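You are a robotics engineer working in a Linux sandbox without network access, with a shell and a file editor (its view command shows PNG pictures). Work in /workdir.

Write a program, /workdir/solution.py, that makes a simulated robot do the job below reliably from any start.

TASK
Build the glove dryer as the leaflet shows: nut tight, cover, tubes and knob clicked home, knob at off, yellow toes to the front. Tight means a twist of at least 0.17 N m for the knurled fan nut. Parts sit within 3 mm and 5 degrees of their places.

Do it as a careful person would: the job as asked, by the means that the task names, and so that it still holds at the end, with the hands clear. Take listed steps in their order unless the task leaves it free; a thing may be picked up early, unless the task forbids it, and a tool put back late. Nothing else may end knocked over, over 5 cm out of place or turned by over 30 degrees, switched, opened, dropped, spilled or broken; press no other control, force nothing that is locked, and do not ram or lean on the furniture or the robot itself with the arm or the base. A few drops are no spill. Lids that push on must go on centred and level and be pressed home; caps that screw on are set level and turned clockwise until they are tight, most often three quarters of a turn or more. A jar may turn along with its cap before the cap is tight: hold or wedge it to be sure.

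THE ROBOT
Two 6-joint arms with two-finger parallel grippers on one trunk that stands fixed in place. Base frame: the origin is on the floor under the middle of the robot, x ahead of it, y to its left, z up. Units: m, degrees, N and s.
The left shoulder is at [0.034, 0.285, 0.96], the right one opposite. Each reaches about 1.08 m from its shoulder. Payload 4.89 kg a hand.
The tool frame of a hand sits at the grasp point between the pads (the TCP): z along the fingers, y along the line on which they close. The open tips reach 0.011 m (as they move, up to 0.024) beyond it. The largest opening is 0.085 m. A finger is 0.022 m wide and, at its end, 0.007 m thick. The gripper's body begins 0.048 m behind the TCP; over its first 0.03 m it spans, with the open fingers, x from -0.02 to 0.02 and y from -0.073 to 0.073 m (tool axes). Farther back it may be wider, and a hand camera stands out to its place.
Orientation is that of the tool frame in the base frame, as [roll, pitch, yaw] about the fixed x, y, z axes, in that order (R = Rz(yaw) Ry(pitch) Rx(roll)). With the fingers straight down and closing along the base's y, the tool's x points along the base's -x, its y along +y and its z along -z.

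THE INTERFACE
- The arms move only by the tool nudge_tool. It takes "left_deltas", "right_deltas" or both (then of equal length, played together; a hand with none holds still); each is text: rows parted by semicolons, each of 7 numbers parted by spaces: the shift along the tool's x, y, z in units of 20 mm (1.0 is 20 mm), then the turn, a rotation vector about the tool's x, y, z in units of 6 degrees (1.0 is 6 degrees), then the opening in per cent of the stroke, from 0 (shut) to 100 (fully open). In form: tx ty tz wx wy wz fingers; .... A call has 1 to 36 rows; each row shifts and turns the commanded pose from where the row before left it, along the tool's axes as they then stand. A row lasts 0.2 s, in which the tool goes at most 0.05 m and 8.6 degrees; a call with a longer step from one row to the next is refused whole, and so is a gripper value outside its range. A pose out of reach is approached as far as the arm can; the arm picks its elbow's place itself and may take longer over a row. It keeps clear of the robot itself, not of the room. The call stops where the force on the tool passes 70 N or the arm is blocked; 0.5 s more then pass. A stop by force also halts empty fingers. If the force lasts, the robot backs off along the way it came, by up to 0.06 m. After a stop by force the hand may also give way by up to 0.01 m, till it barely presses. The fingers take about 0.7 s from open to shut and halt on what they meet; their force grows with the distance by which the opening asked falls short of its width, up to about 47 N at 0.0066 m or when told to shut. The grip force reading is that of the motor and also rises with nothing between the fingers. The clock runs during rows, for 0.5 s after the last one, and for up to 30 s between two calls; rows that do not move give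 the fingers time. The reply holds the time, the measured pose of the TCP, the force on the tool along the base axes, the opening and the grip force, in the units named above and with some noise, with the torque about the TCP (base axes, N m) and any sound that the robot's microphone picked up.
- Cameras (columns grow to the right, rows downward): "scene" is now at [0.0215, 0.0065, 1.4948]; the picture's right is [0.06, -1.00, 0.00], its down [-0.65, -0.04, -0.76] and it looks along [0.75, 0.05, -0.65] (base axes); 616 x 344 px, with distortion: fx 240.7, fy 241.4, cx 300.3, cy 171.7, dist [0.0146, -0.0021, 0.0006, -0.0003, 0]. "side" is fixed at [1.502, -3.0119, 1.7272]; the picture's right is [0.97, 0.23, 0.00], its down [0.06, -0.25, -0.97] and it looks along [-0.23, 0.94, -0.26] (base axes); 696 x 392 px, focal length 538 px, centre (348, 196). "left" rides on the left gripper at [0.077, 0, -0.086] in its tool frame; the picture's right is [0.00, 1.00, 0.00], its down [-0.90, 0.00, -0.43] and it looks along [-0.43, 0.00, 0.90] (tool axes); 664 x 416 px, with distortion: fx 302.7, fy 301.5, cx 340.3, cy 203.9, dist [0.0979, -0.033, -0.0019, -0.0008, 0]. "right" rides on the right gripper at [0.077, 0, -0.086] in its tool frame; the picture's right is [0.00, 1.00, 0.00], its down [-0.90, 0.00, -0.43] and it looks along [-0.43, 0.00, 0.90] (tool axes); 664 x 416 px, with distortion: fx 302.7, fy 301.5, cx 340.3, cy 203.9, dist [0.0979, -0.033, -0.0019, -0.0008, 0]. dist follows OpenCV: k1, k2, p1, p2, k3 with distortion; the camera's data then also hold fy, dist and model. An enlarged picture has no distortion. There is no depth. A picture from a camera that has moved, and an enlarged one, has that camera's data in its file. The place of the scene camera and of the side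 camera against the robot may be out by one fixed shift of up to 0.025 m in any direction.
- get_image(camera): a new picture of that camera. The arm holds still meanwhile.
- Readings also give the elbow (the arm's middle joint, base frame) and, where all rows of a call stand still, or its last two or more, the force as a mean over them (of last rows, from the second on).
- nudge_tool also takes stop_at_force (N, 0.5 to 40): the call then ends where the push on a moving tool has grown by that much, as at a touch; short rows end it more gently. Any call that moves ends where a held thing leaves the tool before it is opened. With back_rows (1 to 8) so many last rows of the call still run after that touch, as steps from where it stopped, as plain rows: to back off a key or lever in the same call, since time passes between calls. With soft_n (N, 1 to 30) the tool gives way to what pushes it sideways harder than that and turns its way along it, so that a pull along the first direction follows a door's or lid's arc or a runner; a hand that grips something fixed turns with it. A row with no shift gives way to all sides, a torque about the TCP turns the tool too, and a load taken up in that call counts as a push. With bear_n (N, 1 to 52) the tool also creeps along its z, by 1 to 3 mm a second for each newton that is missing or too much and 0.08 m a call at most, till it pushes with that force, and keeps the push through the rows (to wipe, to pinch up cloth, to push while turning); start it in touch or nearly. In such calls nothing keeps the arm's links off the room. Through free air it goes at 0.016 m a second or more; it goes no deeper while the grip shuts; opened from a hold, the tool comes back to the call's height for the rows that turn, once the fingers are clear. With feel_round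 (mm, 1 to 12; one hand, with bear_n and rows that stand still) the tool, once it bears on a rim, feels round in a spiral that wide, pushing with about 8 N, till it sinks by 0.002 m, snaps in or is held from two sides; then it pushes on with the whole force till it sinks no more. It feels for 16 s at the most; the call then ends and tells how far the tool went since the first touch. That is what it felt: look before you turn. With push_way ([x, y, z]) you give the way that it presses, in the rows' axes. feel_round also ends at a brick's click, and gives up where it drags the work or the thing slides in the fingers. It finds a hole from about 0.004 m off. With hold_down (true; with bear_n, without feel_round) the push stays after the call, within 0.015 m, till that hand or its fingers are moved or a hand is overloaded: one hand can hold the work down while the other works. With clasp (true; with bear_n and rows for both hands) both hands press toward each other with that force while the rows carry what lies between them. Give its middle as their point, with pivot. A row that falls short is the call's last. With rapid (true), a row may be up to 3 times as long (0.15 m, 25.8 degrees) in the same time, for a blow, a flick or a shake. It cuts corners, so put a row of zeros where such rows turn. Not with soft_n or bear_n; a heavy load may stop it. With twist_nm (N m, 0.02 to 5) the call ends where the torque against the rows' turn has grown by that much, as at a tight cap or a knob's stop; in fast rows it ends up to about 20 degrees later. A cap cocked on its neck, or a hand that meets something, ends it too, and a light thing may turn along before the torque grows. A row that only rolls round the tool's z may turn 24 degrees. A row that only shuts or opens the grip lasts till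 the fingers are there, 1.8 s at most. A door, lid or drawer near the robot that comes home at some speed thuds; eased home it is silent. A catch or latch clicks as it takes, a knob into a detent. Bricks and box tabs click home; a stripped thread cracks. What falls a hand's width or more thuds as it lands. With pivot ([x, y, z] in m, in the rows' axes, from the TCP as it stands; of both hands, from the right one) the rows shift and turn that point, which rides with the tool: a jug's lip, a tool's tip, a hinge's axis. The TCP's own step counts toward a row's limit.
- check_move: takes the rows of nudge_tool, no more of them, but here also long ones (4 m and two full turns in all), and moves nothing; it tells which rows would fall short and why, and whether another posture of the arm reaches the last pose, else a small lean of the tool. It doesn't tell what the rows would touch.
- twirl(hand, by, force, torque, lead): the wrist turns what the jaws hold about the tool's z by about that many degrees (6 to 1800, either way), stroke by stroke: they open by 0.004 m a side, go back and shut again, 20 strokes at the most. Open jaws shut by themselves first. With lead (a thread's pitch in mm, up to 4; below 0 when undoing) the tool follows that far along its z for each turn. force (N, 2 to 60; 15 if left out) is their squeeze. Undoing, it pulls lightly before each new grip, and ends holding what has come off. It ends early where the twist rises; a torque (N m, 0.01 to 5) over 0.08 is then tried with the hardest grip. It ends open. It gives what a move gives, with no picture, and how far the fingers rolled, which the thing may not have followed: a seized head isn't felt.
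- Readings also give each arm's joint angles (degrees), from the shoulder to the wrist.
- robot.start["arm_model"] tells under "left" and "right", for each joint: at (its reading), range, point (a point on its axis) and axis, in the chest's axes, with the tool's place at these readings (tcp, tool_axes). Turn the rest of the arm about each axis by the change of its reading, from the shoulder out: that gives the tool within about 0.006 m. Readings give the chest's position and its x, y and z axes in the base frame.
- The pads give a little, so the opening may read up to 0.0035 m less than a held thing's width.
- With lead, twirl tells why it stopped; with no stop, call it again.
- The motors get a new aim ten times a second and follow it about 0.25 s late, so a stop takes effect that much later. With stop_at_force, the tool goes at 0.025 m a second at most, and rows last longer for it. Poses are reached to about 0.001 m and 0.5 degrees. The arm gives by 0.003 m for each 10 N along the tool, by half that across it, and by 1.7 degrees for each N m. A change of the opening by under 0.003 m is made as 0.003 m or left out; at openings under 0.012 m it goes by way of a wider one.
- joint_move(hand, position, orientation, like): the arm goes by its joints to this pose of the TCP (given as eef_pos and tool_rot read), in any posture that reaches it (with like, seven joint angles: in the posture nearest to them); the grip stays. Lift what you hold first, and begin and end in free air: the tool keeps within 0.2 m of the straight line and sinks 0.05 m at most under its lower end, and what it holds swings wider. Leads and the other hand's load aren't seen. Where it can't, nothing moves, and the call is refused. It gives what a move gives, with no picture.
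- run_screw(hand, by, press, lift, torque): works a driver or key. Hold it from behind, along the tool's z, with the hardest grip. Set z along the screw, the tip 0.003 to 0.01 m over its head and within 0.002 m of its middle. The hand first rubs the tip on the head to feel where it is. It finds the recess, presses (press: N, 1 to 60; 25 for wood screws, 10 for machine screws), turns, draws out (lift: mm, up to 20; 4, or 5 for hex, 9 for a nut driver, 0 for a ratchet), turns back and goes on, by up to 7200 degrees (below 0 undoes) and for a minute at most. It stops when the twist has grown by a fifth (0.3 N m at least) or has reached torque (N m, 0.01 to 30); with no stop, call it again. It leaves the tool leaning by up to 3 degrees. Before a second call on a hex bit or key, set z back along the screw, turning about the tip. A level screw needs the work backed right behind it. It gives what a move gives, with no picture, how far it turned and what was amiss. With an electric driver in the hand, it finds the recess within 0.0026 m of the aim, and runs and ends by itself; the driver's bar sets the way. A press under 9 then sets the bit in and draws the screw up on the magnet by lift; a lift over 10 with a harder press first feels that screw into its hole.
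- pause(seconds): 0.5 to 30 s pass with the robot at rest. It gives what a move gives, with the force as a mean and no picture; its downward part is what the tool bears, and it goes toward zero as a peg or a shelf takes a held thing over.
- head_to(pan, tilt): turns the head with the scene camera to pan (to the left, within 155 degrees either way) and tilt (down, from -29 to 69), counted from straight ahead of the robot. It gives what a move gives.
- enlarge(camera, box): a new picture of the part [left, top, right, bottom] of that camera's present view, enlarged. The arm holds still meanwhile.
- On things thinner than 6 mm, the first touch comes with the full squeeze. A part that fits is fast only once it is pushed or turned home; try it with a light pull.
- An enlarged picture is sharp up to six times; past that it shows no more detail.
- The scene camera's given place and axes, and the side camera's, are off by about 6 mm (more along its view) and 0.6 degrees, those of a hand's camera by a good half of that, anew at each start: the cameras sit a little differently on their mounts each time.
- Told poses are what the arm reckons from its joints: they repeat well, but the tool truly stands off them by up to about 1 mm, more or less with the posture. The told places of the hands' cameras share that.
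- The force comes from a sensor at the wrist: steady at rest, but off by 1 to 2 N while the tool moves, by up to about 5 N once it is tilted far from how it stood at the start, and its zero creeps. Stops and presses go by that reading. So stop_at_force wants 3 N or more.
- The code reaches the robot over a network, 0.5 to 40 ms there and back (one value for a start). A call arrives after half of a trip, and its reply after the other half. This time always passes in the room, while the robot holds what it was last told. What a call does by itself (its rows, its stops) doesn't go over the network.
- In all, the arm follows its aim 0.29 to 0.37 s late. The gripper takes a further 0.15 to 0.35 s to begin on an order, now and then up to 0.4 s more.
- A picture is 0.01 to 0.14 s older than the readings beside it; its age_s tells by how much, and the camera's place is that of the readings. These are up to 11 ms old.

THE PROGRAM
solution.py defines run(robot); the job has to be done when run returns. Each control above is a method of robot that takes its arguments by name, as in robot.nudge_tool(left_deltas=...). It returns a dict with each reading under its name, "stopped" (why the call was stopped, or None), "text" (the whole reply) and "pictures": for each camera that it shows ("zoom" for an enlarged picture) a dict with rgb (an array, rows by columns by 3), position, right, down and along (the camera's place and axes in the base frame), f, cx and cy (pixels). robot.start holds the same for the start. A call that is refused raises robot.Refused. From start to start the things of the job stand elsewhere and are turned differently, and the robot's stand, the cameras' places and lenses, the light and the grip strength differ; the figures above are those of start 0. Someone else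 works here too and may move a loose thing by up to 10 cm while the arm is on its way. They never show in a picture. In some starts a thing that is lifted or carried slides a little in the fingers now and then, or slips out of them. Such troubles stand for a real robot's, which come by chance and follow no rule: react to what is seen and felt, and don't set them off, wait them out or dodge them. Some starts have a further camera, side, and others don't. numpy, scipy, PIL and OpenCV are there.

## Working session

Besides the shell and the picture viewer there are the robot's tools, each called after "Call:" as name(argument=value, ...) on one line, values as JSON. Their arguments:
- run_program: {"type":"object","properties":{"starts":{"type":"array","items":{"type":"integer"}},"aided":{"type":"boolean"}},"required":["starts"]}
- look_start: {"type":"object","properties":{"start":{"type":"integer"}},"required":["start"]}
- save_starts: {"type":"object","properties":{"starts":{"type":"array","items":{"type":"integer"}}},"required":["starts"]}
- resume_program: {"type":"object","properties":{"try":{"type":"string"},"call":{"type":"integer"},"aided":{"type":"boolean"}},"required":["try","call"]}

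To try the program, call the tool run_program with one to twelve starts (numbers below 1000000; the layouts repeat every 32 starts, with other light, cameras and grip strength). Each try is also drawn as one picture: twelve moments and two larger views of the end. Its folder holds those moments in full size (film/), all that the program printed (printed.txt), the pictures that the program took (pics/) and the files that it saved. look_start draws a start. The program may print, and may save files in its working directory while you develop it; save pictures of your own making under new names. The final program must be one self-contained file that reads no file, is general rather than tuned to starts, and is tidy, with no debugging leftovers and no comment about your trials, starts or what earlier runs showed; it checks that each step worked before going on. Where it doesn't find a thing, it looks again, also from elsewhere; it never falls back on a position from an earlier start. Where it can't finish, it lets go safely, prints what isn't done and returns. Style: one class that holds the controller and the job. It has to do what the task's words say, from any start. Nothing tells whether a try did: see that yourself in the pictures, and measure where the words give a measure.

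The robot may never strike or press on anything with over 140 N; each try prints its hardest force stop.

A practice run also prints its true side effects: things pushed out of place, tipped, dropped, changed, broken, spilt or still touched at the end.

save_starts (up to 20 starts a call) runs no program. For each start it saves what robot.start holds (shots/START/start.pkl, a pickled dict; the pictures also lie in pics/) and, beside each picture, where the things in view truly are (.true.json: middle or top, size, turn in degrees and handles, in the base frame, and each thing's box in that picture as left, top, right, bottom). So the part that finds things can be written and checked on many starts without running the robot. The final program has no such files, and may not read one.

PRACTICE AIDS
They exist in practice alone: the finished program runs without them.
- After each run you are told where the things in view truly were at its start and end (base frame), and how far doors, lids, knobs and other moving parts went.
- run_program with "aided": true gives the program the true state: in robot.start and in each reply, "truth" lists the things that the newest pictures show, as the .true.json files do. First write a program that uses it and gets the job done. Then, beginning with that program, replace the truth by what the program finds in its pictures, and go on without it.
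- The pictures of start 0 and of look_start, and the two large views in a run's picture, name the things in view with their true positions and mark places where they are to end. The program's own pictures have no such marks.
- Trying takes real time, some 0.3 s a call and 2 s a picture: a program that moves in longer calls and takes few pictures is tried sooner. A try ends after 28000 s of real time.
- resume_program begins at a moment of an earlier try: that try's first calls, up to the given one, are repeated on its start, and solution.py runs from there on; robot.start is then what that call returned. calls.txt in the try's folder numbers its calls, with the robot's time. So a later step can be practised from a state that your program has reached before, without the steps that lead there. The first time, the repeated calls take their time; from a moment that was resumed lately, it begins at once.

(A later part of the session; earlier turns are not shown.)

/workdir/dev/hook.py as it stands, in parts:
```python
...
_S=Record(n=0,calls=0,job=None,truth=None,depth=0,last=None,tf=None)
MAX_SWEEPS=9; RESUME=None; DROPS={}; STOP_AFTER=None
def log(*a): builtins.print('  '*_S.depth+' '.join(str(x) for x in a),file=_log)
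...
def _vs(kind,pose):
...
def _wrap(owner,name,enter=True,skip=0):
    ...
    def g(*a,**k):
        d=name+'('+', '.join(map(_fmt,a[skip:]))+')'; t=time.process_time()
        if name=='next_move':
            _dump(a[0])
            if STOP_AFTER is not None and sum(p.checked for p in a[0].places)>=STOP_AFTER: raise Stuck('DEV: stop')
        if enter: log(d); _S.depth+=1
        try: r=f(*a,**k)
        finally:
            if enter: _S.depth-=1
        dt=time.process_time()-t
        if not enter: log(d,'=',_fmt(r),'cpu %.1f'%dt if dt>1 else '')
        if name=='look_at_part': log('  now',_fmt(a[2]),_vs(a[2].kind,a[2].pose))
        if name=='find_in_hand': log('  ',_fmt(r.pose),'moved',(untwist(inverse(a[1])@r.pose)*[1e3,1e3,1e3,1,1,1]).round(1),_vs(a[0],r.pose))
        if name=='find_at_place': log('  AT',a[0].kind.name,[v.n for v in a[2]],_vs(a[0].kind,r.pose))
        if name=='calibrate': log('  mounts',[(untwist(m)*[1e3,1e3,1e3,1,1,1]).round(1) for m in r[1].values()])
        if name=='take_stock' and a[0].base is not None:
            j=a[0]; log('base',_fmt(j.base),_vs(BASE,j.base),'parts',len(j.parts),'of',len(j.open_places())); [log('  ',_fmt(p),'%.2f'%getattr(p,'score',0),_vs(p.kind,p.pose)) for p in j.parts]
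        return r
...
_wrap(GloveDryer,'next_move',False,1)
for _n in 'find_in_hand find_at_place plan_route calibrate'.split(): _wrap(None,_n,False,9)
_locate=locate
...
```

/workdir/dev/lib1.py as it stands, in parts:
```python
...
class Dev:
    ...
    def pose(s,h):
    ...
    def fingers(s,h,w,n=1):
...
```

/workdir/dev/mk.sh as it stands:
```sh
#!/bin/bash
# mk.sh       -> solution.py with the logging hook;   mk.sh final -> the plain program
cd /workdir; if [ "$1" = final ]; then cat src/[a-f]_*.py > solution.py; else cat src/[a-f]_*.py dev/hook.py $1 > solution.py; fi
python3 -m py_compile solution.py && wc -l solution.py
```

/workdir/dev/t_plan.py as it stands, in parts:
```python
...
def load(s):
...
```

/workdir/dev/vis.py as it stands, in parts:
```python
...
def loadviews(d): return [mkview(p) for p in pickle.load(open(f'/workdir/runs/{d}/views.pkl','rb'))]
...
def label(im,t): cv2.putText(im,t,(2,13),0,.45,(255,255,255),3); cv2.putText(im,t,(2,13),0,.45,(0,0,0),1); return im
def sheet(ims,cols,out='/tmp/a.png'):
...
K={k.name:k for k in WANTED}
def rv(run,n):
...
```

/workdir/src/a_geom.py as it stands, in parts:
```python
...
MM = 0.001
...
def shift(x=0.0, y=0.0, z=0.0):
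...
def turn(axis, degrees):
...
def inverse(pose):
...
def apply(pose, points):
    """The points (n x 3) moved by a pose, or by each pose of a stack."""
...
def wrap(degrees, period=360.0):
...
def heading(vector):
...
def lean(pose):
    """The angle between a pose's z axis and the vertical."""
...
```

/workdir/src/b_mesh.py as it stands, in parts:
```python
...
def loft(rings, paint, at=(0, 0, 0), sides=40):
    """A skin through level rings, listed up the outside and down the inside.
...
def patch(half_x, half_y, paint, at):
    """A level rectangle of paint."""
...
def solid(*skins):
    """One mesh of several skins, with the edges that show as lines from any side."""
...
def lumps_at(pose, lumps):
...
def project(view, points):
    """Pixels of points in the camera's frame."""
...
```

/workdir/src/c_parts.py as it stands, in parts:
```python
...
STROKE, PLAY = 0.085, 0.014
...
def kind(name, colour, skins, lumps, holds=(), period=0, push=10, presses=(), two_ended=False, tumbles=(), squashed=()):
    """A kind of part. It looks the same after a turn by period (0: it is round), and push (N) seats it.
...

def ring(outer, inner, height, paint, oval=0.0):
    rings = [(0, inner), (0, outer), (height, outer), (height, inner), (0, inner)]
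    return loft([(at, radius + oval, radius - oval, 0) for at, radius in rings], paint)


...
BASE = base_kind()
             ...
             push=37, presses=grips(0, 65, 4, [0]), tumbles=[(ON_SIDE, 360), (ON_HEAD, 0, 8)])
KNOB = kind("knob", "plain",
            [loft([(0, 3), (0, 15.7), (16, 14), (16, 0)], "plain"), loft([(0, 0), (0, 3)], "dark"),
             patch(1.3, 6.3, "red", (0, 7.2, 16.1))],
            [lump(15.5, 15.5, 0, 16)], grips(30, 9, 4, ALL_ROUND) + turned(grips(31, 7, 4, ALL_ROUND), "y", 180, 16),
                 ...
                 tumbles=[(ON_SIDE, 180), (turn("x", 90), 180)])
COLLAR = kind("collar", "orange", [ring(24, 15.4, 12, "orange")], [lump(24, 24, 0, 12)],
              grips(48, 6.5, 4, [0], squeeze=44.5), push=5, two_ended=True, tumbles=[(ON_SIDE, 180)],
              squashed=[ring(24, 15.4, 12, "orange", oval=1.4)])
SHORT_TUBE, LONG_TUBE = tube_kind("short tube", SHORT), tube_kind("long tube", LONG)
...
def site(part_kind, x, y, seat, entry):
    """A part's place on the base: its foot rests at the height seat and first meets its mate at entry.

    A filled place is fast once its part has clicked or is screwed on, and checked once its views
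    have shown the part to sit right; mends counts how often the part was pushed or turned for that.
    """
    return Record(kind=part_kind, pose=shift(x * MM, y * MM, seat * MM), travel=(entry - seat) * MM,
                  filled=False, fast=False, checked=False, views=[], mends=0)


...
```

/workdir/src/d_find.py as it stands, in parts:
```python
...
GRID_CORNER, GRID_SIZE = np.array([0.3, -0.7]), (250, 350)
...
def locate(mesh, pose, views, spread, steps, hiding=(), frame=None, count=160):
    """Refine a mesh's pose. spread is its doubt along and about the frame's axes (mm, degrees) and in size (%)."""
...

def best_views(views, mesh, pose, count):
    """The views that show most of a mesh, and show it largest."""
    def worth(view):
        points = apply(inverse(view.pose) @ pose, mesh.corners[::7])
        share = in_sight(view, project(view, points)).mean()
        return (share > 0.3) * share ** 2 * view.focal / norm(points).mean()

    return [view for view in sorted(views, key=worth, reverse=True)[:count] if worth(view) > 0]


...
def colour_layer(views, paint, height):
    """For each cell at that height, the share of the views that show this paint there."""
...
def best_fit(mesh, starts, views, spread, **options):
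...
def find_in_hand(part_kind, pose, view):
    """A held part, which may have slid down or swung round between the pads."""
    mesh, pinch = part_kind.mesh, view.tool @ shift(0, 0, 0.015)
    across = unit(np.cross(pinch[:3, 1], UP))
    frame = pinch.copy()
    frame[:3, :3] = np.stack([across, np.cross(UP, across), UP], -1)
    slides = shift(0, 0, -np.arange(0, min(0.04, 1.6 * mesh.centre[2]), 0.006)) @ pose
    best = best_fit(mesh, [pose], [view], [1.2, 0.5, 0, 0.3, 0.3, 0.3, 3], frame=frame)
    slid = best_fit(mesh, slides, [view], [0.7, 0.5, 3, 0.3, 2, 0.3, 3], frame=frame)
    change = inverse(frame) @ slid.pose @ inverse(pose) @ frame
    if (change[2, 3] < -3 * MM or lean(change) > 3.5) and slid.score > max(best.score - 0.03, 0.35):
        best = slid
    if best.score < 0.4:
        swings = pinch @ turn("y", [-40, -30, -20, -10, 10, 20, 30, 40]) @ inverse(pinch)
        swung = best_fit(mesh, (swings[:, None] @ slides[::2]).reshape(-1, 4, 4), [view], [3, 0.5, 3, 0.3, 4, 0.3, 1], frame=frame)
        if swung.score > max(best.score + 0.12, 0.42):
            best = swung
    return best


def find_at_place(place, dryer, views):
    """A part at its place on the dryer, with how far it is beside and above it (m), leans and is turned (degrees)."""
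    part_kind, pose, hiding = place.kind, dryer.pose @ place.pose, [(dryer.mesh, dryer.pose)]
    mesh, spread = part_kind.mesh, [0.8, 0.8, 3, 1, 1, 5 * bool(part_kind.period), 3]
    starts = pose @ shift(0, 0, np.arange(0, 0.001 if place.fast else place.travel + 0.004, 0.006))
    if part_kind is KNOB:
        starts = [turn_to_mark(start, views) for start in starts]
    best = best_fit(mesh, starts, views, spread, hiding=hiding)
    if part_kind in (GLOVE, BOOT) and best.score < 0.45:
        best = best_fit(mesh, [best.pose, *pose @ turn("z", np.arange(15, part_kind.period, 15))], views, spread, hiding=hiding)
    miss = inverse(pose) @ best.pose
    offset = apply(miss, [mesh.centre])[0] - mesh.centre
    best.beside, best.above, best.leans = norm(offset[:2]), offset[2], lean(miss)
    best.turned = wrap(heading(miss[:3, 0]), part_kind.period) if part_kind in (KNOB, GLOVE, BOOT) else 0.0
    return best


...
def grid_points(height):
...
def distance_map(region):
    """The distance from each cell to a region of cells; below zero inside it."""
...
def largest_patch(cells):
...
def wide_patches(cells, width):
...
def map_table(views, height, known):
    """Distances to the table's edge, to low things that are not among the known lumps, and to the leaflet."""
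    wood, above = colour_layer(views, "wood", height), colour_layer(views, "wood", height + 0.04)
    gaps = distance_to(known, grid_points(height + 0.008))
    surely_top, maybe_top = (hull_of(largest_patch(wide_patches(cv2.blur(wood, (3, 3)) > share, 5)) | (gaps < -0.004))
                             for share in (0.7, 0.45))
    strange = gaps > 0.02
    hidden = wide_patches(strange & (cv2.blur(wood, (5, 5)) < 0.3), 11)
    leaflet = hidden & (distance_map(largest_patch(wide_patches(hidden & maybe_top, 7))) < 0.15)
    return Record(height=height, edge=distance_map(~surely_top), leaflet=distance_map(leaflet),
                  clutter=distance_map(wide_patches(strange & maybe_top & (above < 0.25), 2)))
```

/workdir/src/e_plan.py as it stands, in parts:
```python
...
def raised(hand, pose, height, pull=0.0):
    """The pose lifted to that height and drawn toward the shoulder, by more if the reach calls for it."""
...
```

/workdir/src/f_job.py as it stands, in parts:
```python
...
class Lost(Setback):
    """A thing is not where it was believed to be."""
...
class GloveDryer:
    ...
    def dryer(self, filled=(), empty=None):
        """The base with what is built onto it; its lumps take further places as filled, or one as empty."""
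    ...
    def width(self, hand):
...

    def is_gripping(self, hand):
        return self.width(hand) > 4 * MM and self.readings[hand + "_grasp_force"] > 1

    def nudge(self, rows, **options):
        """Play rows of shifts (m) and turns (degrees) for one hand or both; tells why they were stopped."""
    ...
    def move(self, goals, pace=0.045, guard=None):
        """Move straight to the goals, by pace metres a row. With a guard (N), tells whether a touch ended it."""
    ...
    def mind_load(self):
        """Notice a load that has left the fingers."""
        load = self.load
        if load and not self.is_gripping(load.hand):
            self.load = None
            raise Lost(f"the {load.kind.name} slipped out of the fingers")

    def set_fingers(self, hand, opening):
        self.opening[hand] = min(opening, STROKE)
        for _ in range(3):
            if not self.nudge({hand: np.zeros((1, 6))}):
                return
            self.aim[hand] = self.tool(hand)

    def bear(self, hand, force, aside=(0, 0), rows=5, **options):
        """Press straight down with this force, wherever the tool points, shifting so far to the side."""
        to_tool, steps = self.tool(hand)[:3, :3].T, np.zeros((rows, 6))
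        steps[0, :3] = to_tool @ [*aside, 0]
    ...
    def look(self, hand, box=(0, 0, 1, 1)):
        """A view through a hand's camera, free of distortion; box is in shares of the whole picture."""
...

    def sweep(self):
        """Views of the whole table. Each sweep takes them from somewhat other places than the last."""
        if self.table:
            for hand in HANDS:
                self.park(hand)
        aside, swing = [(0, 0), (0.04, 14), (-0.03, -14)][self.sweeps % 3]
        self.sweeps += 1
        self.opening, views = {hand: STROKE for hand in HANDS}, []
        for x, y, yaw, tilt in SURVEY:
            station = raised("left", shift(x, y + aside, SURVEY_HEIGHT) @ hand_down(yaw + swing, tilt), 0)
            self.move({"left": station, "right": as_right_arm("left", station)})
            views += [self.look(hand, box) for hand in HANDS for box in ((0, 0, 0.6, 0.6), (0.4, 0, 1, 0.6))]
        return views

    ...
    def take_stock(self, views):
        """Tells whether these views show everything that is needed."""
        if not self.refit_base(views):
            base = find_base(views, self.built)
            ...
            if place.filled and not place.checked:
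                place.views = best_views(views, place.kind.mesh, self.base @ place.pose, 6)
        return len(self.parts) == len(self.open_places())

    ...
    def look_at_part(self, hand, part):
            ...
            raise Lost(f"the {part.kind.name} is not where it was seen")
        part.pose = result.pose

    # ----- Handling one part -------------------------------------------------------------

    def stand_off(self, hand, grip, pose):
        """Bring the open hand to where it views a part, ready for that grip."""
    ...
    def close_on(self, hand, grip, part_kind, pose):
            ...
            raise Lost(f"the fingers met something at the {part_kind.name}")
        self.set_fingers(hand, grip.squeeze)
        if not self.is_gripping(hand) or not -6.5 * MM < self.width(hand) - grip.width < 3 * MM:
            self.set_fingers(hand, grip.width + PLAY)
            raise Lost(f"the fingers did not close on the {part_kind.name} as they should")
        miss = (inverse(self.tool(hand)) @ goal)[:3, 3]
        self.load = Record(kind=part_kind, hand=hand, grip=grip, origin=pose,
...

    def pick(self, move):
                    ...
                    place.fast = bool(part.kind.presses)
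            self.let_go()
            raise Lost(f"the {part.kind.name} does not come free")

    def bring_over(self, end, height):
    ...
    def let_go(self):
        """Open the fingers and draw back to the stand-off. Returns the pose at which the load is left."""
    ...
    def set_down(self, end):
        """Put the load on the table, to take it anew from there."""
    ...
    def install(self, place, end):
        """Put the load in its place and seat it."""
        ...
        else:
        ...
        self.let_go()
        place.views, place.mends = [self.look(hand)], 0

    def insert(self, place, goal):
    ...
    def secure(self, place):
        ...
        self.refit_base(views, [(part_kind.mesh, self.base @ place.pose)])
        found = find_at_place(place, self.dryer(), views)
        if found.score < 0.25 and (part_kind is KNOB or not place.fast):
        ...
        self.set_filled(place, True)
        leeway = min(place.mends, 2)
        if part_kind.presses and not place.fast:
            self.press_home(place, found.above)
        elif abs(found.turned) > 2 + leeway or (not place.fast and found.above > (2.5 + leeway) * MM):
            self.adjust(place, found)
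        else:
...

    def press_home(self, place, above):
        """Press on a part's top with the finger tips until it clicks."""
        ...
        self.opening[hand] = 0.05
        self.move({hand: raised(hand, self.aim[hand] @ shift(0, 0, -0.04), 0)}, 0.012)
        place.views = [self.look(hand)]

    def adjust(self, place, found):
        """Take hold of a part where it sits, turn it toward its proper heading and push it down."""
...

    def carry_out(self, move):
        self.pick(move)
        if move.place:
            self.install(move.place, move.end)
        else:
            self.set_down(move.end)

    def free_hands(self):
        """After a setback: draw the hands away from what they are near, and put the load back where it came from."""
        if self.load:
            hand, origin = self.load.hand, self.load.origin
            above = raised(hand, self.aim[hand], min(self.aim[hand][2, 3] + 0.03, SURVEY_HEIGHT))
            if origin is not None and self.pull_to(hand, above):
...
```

```bash
cd /workdir && cat dev/t_plan.py | head -20; python3 - <<'EOF'
p='/workdir/src/d_find.py'; s=open(p).read()
old=s[s.index('    strange = gaps > 0.02\n'):s.index('    return Record(height=height, edge=')]
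new='''    strange = gaps > 0.02
    cells = grid_points(height)[..., :2]
    middle = cells[surely_top].mean(0)
    hidden = wide_patches(strange & (cv2.blur(wood, (5, 5)) < 0.3) & ((cells - middle) @ middle > 0), 11)
    leaflet = hidden & (distance_map(largest_patch(wide_patches(hidden & maybe_top, 7))) < 0.15)
'''
open(p,'w').write(s.replace(old,new))
EOF
cat > dev/t_map.py <<'EOF'
exec(open('/workdir/dev/vis.py').read())
import re
def surveys(run):
    """(views, state) of each survey in a run"""
    ps=[(int(f[-7:-4]),pickle.load(open(f,'rb'))) for f in sorted(glob.glob(f'/workdir/runs/{run}/v/[0-9]*.pkl'))]
    hi=[n for n,p in ps if abs(p['tool'][2,3]-1.12)<.003 and p['f']>400 and not p['load']]
    out=[]; k=0
    while k+31<len(hi):
        if hi[k+31]==hi[k]+31: out.append(list(range(hi[k],hi[k]+32))); k+=32
        else: k+=1
    sts=[pickle.load(open(f,'rb')) for f in sorted(glob.glob(f'/workdir/runs/{run}/v/state*.pkl'))]
    for ns in out:
        st=next((s for s in sts if s.get('n',1e9)>ns[-1]),None)
        if st: 
            vs=[rv(run,n) for n in ns]
            for v in vs: v.pose=v.told@st['mounts'][v.hand]
            yield vs,st
def pic(views,T,name):
    h=T.height; acc=np.zeros((*GRID_SIZE[::-1],3),np.float32); n=np.zeros(GRID_SIZE[::-1],np.float32)
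    im=np.dstack([colour_layer(views,'plain',h)*255,colour_layer(views,'wood',h)*160,colour_layer(views,'wood',h)*200]).astype(np.uint8)
    for m,c in ((T.leaflet<0,(0,0,255)),(T.edge>0,(0,255,0)),(T.clutter<0,(255,255,255))):
        cv2.drawContours(im,cv2.findContours(m.astype(np.uint8),cv2.RETR_LIST,cv2.CHAIN_APPROX_NONE)[0],-1,c,1)
    return label(np.ascontiguousarray(im.transpose(1,0,2)[::-1,::-1]),name)
if __name__=='__main__':
    ims=[]
    for run in sys.argv[1:]:
        if run.isdigit():
            vs=[v for v in loadviews('012_start'+run) if v.tag=='survey']; exec(open('/workdir/dev/t_plan.py').read().rsplit("if __name__",1)[0].split('\n',1)[1]); B,P,T=load(int(run))
            ims.append(pic(vs,map_table(vs,B[2,3],lumps_at(B,BASE.lumps)+[l for p in P for l in lumps_at(p.pose,p.kind.lumps)]),run)); continue
        for k,(vs,st) in enumerate(surveys(run)):
            B=st['base']; lumps=lumps_at(B,BASE.lumps)+[l for n,p in st['parts'] for l in lumps_at(p,K[n].lumps)]
            ims.append(pic(vs,map_table(vs,B[2,3],lumps),run[-3:]+'/%d'%k))
            if k>=int(os.environ.get('N',2)): break
    sheet(ims,5)
EOF
N=2 python3 dev/t_map.py 128 130 132 135 146 147 016_start142 016_start131 016_start157 016_start133 016_start134 016_start129
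```

```text
exec(open('/workdir/dev/vis.py').read())
K={k.name:k for k in WANTED}
def load(s):
    f='/workdir/dev/table%d.pkl'%s
    B,M,P=pickle.load(open('/workdir/dev/scene%d.pkl'%s,'rb')); P=[Record(kind=K[n],pose=p) for n,p in P]
    if not os.path.exists(f):
        V=[v for v in loadviews('012_start%d'%s) if v.tag=='survey']
        for v in V: v.pose=v.told@M[v.hand]
        pickle.dump(map_table(V,B[2,3],lumps_at(B,BASE.lumps)+[l for p in P for l in lumps_at(p.pose,p.kind.lumps)]),open(f,'wb'))
    return B,P,pickle.load(open(f,'rb'))
if __name__=='__main__':
  ims=[]
  for s in (128,129,130,132,133,135,142,146,147,157):
    B,P,T=load(s)
    im=np.stack([T.edge>0,T.clutter>0,T.leaflet>0],-1)*np.array([90,80,80]); im[distance_to([l for p in P for l in lumps_at(p.pose,p.kind.lumps)]+lumps_at(B,BASE.lumps),grid_points(.75))<0]=255
    sc=Record(table=T,lumps=[l for p in P for l in lumps_at(p.pose,p.kind.lumps)]+lumps_at(B,BASE.lumps))
    for p in resting_places(sc,COLLAR): c=np.rint((p[:2,3]-GRID_CORNER)/CELL).astype(int); im[c[1]-1:c[1]+2,c[0]-1:c[0]+2]=(0,0,255)
    ims.append(im.transpose(1,0,2)[::-1,::-1].astype('u1'))
  sheet(ims,5)
```

View /tmp/a.png

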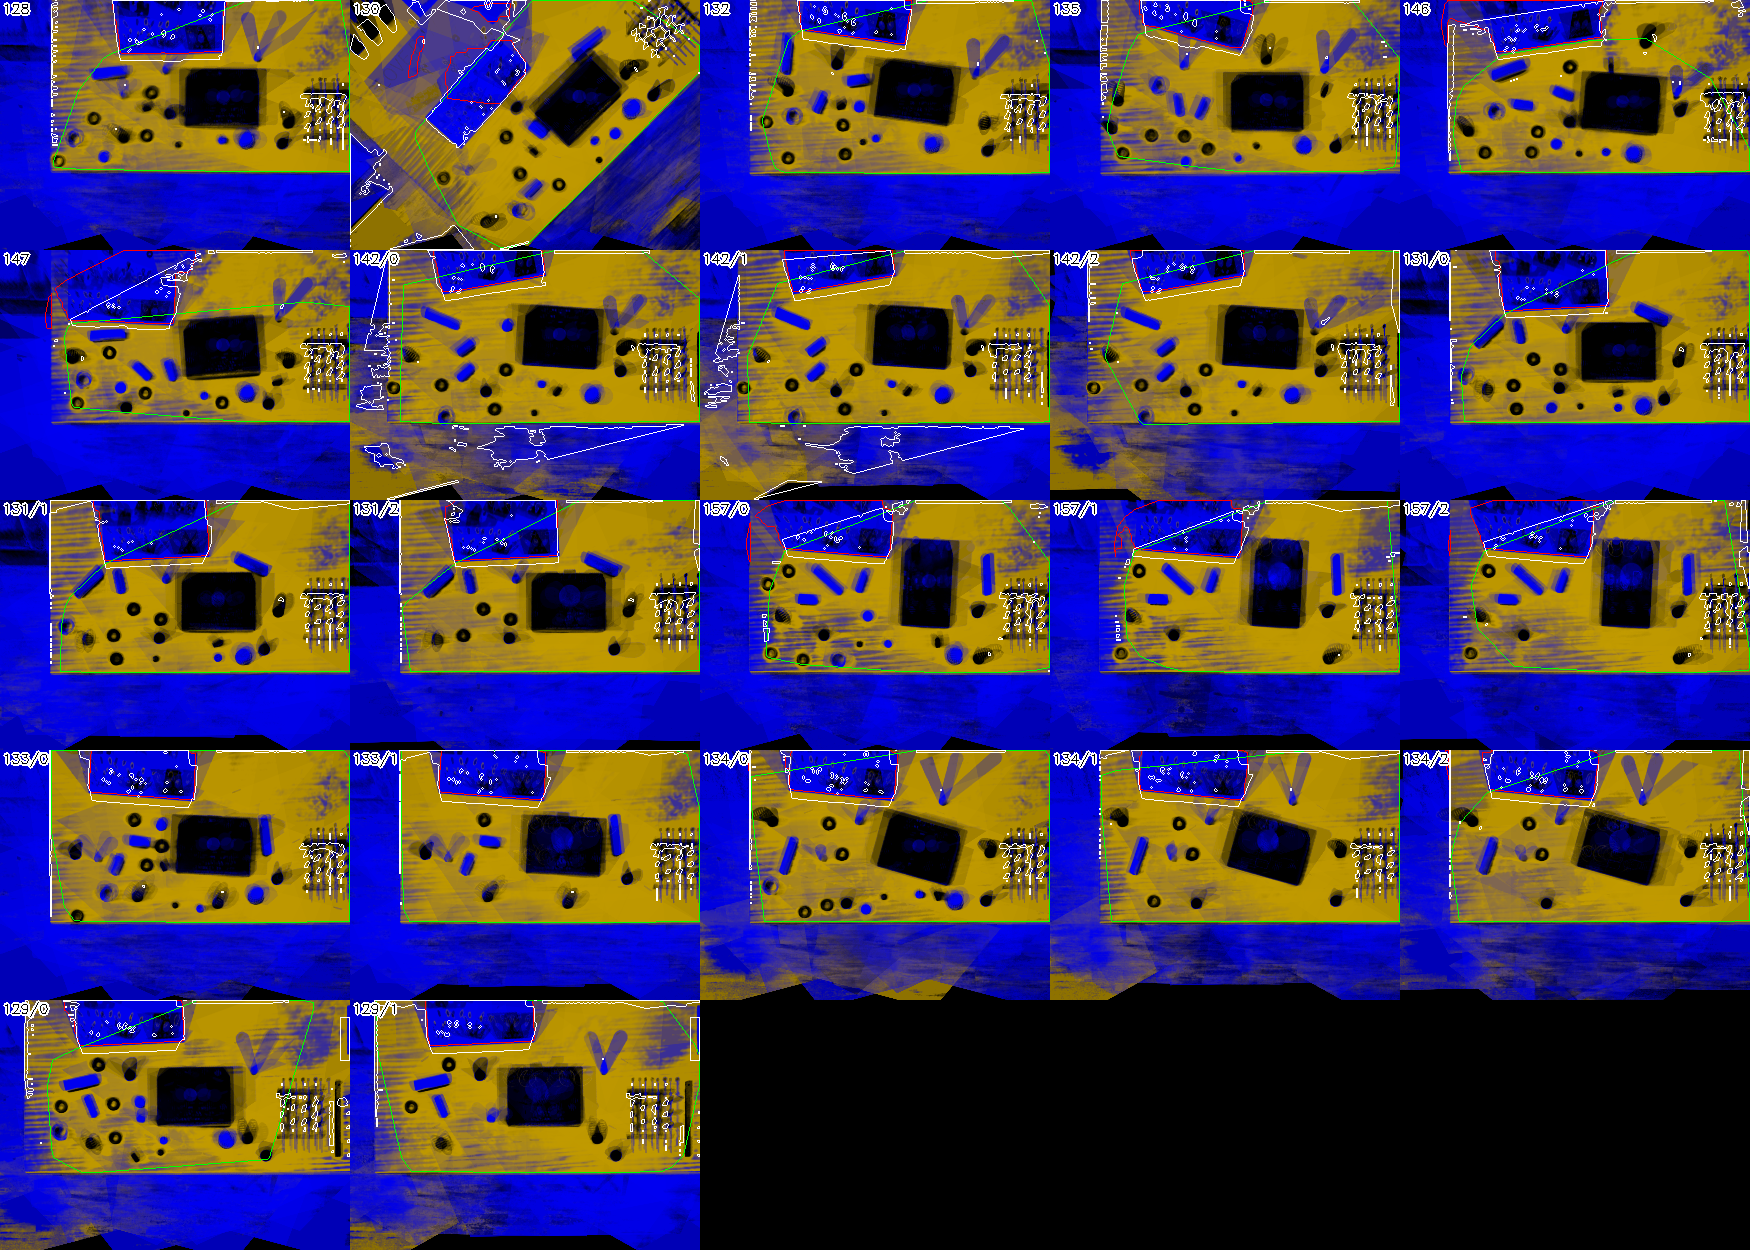

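```bash
cd /workdir && python3 - <<'EOF'
def edit(p,*pairs):
    s=open(p).read()
    for a,b in pairs:
        assert s.count(a)==1,(p,a,s.count(a))
        s=s.replace(a,b)
    open(p,'w').write(s)
edit('src/d_find.py',
('''    cells = grid_points(height)[..., :2]
    middle = cells[surely_top].mean(0)
    hidden = wide_patches(strange & (cv2.blur(wood, (5, 5)) < 0.3) & ((cells - middle) @ middle > 0), 11)
    leaflet = hidden & (distance_map(largest_patch(wide_patches(hidden & maybe_top, 7))) < 0.15)
''','''    ahead = grid_points(height)[..., 0]
    hidden = wide_patches(strange & (cv2.blur(wood, (5, 5)) < 0.3), 11)
    behind_work = maybe_top & (ahead > ahead[surely_top].mean() - 0.1)
    leaflet = hidden & (distance_map(largest_patch(wide_patches(hidden & behind_work, 7))) < 0.15)
'''),
('''    mesh, pinch = part_kind.mesh, view.tool @ shift(0, 0, 0.015)''','''    mesh, pinch = part_kind.mesh_in_hand, view.tool @ shift(0, 0, 0.015)'''),
('''    if (change[2, 3] < -3 * MM or lean(change) > 3.5) and slid.score > max(best.score - 0.03, 0.35):''',
 '''    if (change[2, 3] < -2.5 * MM or lean(change) > 4.5) and slid.score > max(best.score + 0.06, 0.35):'''),
('''def best_views(''','''def trim_to_mark(pose, view, hiding):
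    """The knob's pose turned so that its mark runs as it does in a much enlarged view."""
    result = locate(KNOB_MARK, pose, [view], [0.7, 0.7, 0, 0, 0, 4, 3], (8, 4, 4, 2, 2), hiding)
    return pose @ turn("z", result.values[5]) if result.score > 0.5 and result.seen > 30 else pose


def best_views('''),
('''    best = best_fit(mesh, starts, views, spread, hiding=hiding)
''','''    best = best_fit(mesh, starts, views, spread, hiding=hiding)
    if close_up:
        best.pose = trim_to_mark(best.pose, close_up, hiding)
'''),
('def find_at_place(place, dryer, views):','def find_at_place(place, dryer, views, close_up):'),
)
edit('src/c_parts.py',
('''def ring(outer, inner, height, paint, oval=0.0):
    rings = [(0, inner), (0, outer), (height, outer), (height, inner), (0, inner)]
''','''def ring(outer, inner, height, paint, bevel=0.0, oval=0.0):
    rings = [(0, inner + bevel), (0, outer), (height, outer), (height, inner + bevel)]
    rings += [(height - bevel, inner), (bevel, inner)] * bool(bevel) + rings[:1]
'''),
('[ring(24, 15.4, 12, "orange")]','[ring(24, 15.3, 12, "orange", 1.3)]'),
('ring(24, 15.4, 12, "orange", oval=1.4)','ring(24, 15.3, 12, "orange", 1.3, oval=1.4)'),
('''KNOB = kind("knob", "plain",
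            [loft([(0, 3), (0, 15.7), (16, 14), (16, 0)], "plain"), loft([(0, 0), (0, 3)], "dark"),
             patch(1.3, 6.3, "red", (0, 7.2, 16.1))],''','''KNOB_MARK = solid(patch(1.5, 6.5, "red", (0, 7.5, 16.3)))
KNOB = kind("knob", "plain",
            [loft([(0, 3), (0, 16), (16, 14.2), (16, 0)], "plain"), loft([(0, 0), (0, 3)], "dark"), KNOB_MARK.skin],'''),
('checked=False, views=[], mends=0)','checked=False, views=[], close_up=None, mends=0)'),
)
edit('src/f_job.py',
('''    def is_gripping(self, hand):
        return self.width(hand) > 4 * MM and self.readings[hand + "_grasp_force"] > 1

''',''),
('''        """Notice a load that has left the fingers."""
        load = self.load
        if load and not self.is_gripping(load.hand):
            self.load = None
            raise Lost(f"the {load.kind.name} slipped out of the fingers")
''','''        """Notice a load that has left the fingers. A soft one may hardly be felt, so the camera has the last word."""
        load = self.load
        if not load or (self.width(load.hand) > 4 * MM and self.readings[load.hand + "_grasp_force"] > 0.6):
            return
        if self.width(load.hand) > 4 * MM:
            view = self.look(load.hand)
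            if find_in_hand(load.kind, view.tool @ load.pose, view).match > 0.4:
                return
        self.load = None
        raise Lost(f"the {load.kind.name} slipped out of the fingers")
'''),
('''            if not self.nudge({hand: np.zeros((1, 6))}):''','''            if not self.nudge({hand: np.zeros((3, 6))}):'''),
('''        self.set_fingers(hand, grip.squeeze)
        if not self.is_gripping(hand) or not -6.5 * MM < self.width(hand) - grip.width < 3 * MM:
            self.set_fingers(hand, grip.width + PLAY)
            raise Lost(f"the fingers did not close on the {part_kind.name} as they should")
''','''        for _ in range(3):
            self.set_fingers(hand, grip.squeeze)
            if -6 * MM < self.width(hand) - grip.width < 3 * MM:
                break
            self.set_fingers(hand, grip.width + PLAY)
        else:
            raise Lost(f"the fingers did not close on the {part_kind.name} as they should")
'''),
('''    def sweep(self):''','''    def look_at_mark(self, view, pose):
        """A much enlarged view of the mark on the knob, which this view shows at that pose."""
        middle = np.clip(project(view, apply(inverse(view.pose) @ pose, [KNOB_MARK.centre]))[0] / view.size, 0.1, 0.9)
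        return self.look(view.hand, np.r_[middle - 0.1, middle + 0.1])

    def look_at_place(self, hand, place):
        place.views = [self.look(hand)]
        place.close_up = self.look_at_mark(place.views[0], self.base @ place.pose) if place.kind is KNOB else None

    def sweep(self):'''),
('''                place.views = best_views(views, place.kind.mesh, self.base @ place.pose, 6)
''','''                place.views, place.close_up = best_views(views, place.kind.mesh, self.base @ place.pose, 6), None
'''),
('''        part.pose = result.pose

''','''        part.pose = result.pose
        if part.kind is KNOB and lean(part.pose) < 10:
            part.pose = trim_to_mark(part.pose, self.look_at_mark(views[0], part.pose), [(self.built, self.base)])

'''),
('''        place.views, place.mends = [self.look(hand)], 0
''','''        self.look_at_place(hand, place)
        place.mends = 0
'''),
('found = find_at_place(place, self.dryer(), views)','found = find_at_place(place, self.dryer(), views, place.close_up)'),
('''        self.move({hand: raised(hand, self.aim[hand] @ shift(0, 0, -0.04), 0)}, 0.012)
        place.views = [self.look(hand)]
''','''        self.move({hand: raised(hand, self.aim[hand] @ shift(0, 0, -0.04), 0)}, 0.012)
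        self.look_at_place(hand, place)
'''),
('''        self.let_go()
        place.views = [self.look(hand)]
''','''        self.let_go()
        self.look_at_place(hand, place)
'''),
('''        elif abs(found.turned) > 2 + leeway or''','''        elif abs(found.turned) > (2 + leeway if len(views) == 1 else 4.5) or'''),
('''    def carry_out(self, move):
        self.pick(move)
        if move.place:
            self.install(move.place, move.end)
        else:
            self.set_down(move.end)
''','''    def carry_out(self, move):
        """Make a move; a grip with which it fails is less favoured from then on."""
        try:
            self.pick(move)
            if move.place:
                self.install(move.place, move.end)
            else:
                self.set_down(move.end)
        except Setback:
            move.grip.penalty += 0.7
            raise
'''),
)
EOF
N=0 python3 dev/t_map.py 130 147 016_start142 016_start134 016_start157; python3 /tmp/t.py >/dev/null 2>&1; N=0 python3 dev/t_map.py 130 147 016_start142 016_start134 016_start157
```

```text
(no output)
```

View /tmp/a.png

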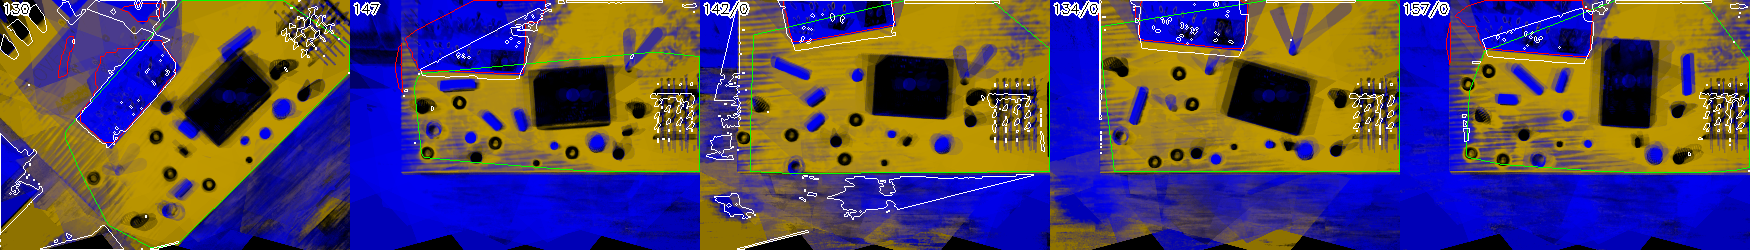

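```bash
cd /workdir && python3 - <<'EOF'
p='src/f_job.py'; s=open(p).read()
a='''        leeway = min(place.mends, 2)
        if part_kind.presses and not place.fast:
            self.press_home(place, found.above)
        elif abs(found.turned) > (2 + leeway if len(views) == 1 else 4.5) or (not place.fast and found.above > (2.5 + leeway) * MM):
'''
b='''        leeway = min(place.mends, 2) + 2 * (len(views) > 1)
        if part_kind.presses and not place.fast:
            self.press_home(place, found.above)
        elif abs(found.turned) > 2.2 + leeway or (not place.fast and found.above > (2.5 + leeway / 2) * MM):
'''
assert a in s; open(p,'w').write(s.replace(a,b))
p='dev/hook.py'; s=open(p).read()
s=s.replace("MAX_SWEEPS=9","MAX_SWEEPS=7").replace("for _n in 'find_in_hand find_at_place plan_route calibrate'","for _n in 'find_in_hand find_at_place plan_route calibrate trim_to_mark'").replace("        if name=='find_at_place':","        if name=='trim_to_mark': log('  MARK',a[1].n,'%.1f'%wrap(heading(r[:3,0])-heading(a[0][:3,0])),_vs(KNOB,r))\n        if name=='find_at_place':")
open(p,'w').write(s)
EOF
cat > dev/sum.sh <<'EOF'
#!/bin/bash
# sum.sh RUN : one-glance summary of each start of a run
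for d in /workdir/runs/$1_start*; do echo "== ${d##*start} $(grep -h '^END' $d/log.txt | cut -d' ' -f2-) moves $(grep -c '^next_move' $d/log.txt) seatfail $(grep -c 'SEAT.*False miss' $d/log.txt) adjust $(grep -c '^ *adjust(' $d/log.txt) presshome $(grep -c '^ *press_home(' $d/log.txt) feel $(grep -c feel_round $d/log.txt) thud $(grep -c 'heard.*thud' $d/log.txt)"; done
EOF
chmod +x dev/sum.sh; dev/mk.sh && timeout 300 python3 dev/t_job.py 016_start142 2>&1 | tail -3
```

```text
1932 solution.py
, 
  FAIL knob site inf [(array([ 0.76, -0.07]), 149, np.float64(0.0))]
, coll~ w48 L10:0>10:0, coll~ w48 L0:0>0:0, shor~ w36 L40:1>50:2, glov w54 R20:0>20:0, glov w44 L50:2>50:3, boot~ w43 L10:0>10:0
```

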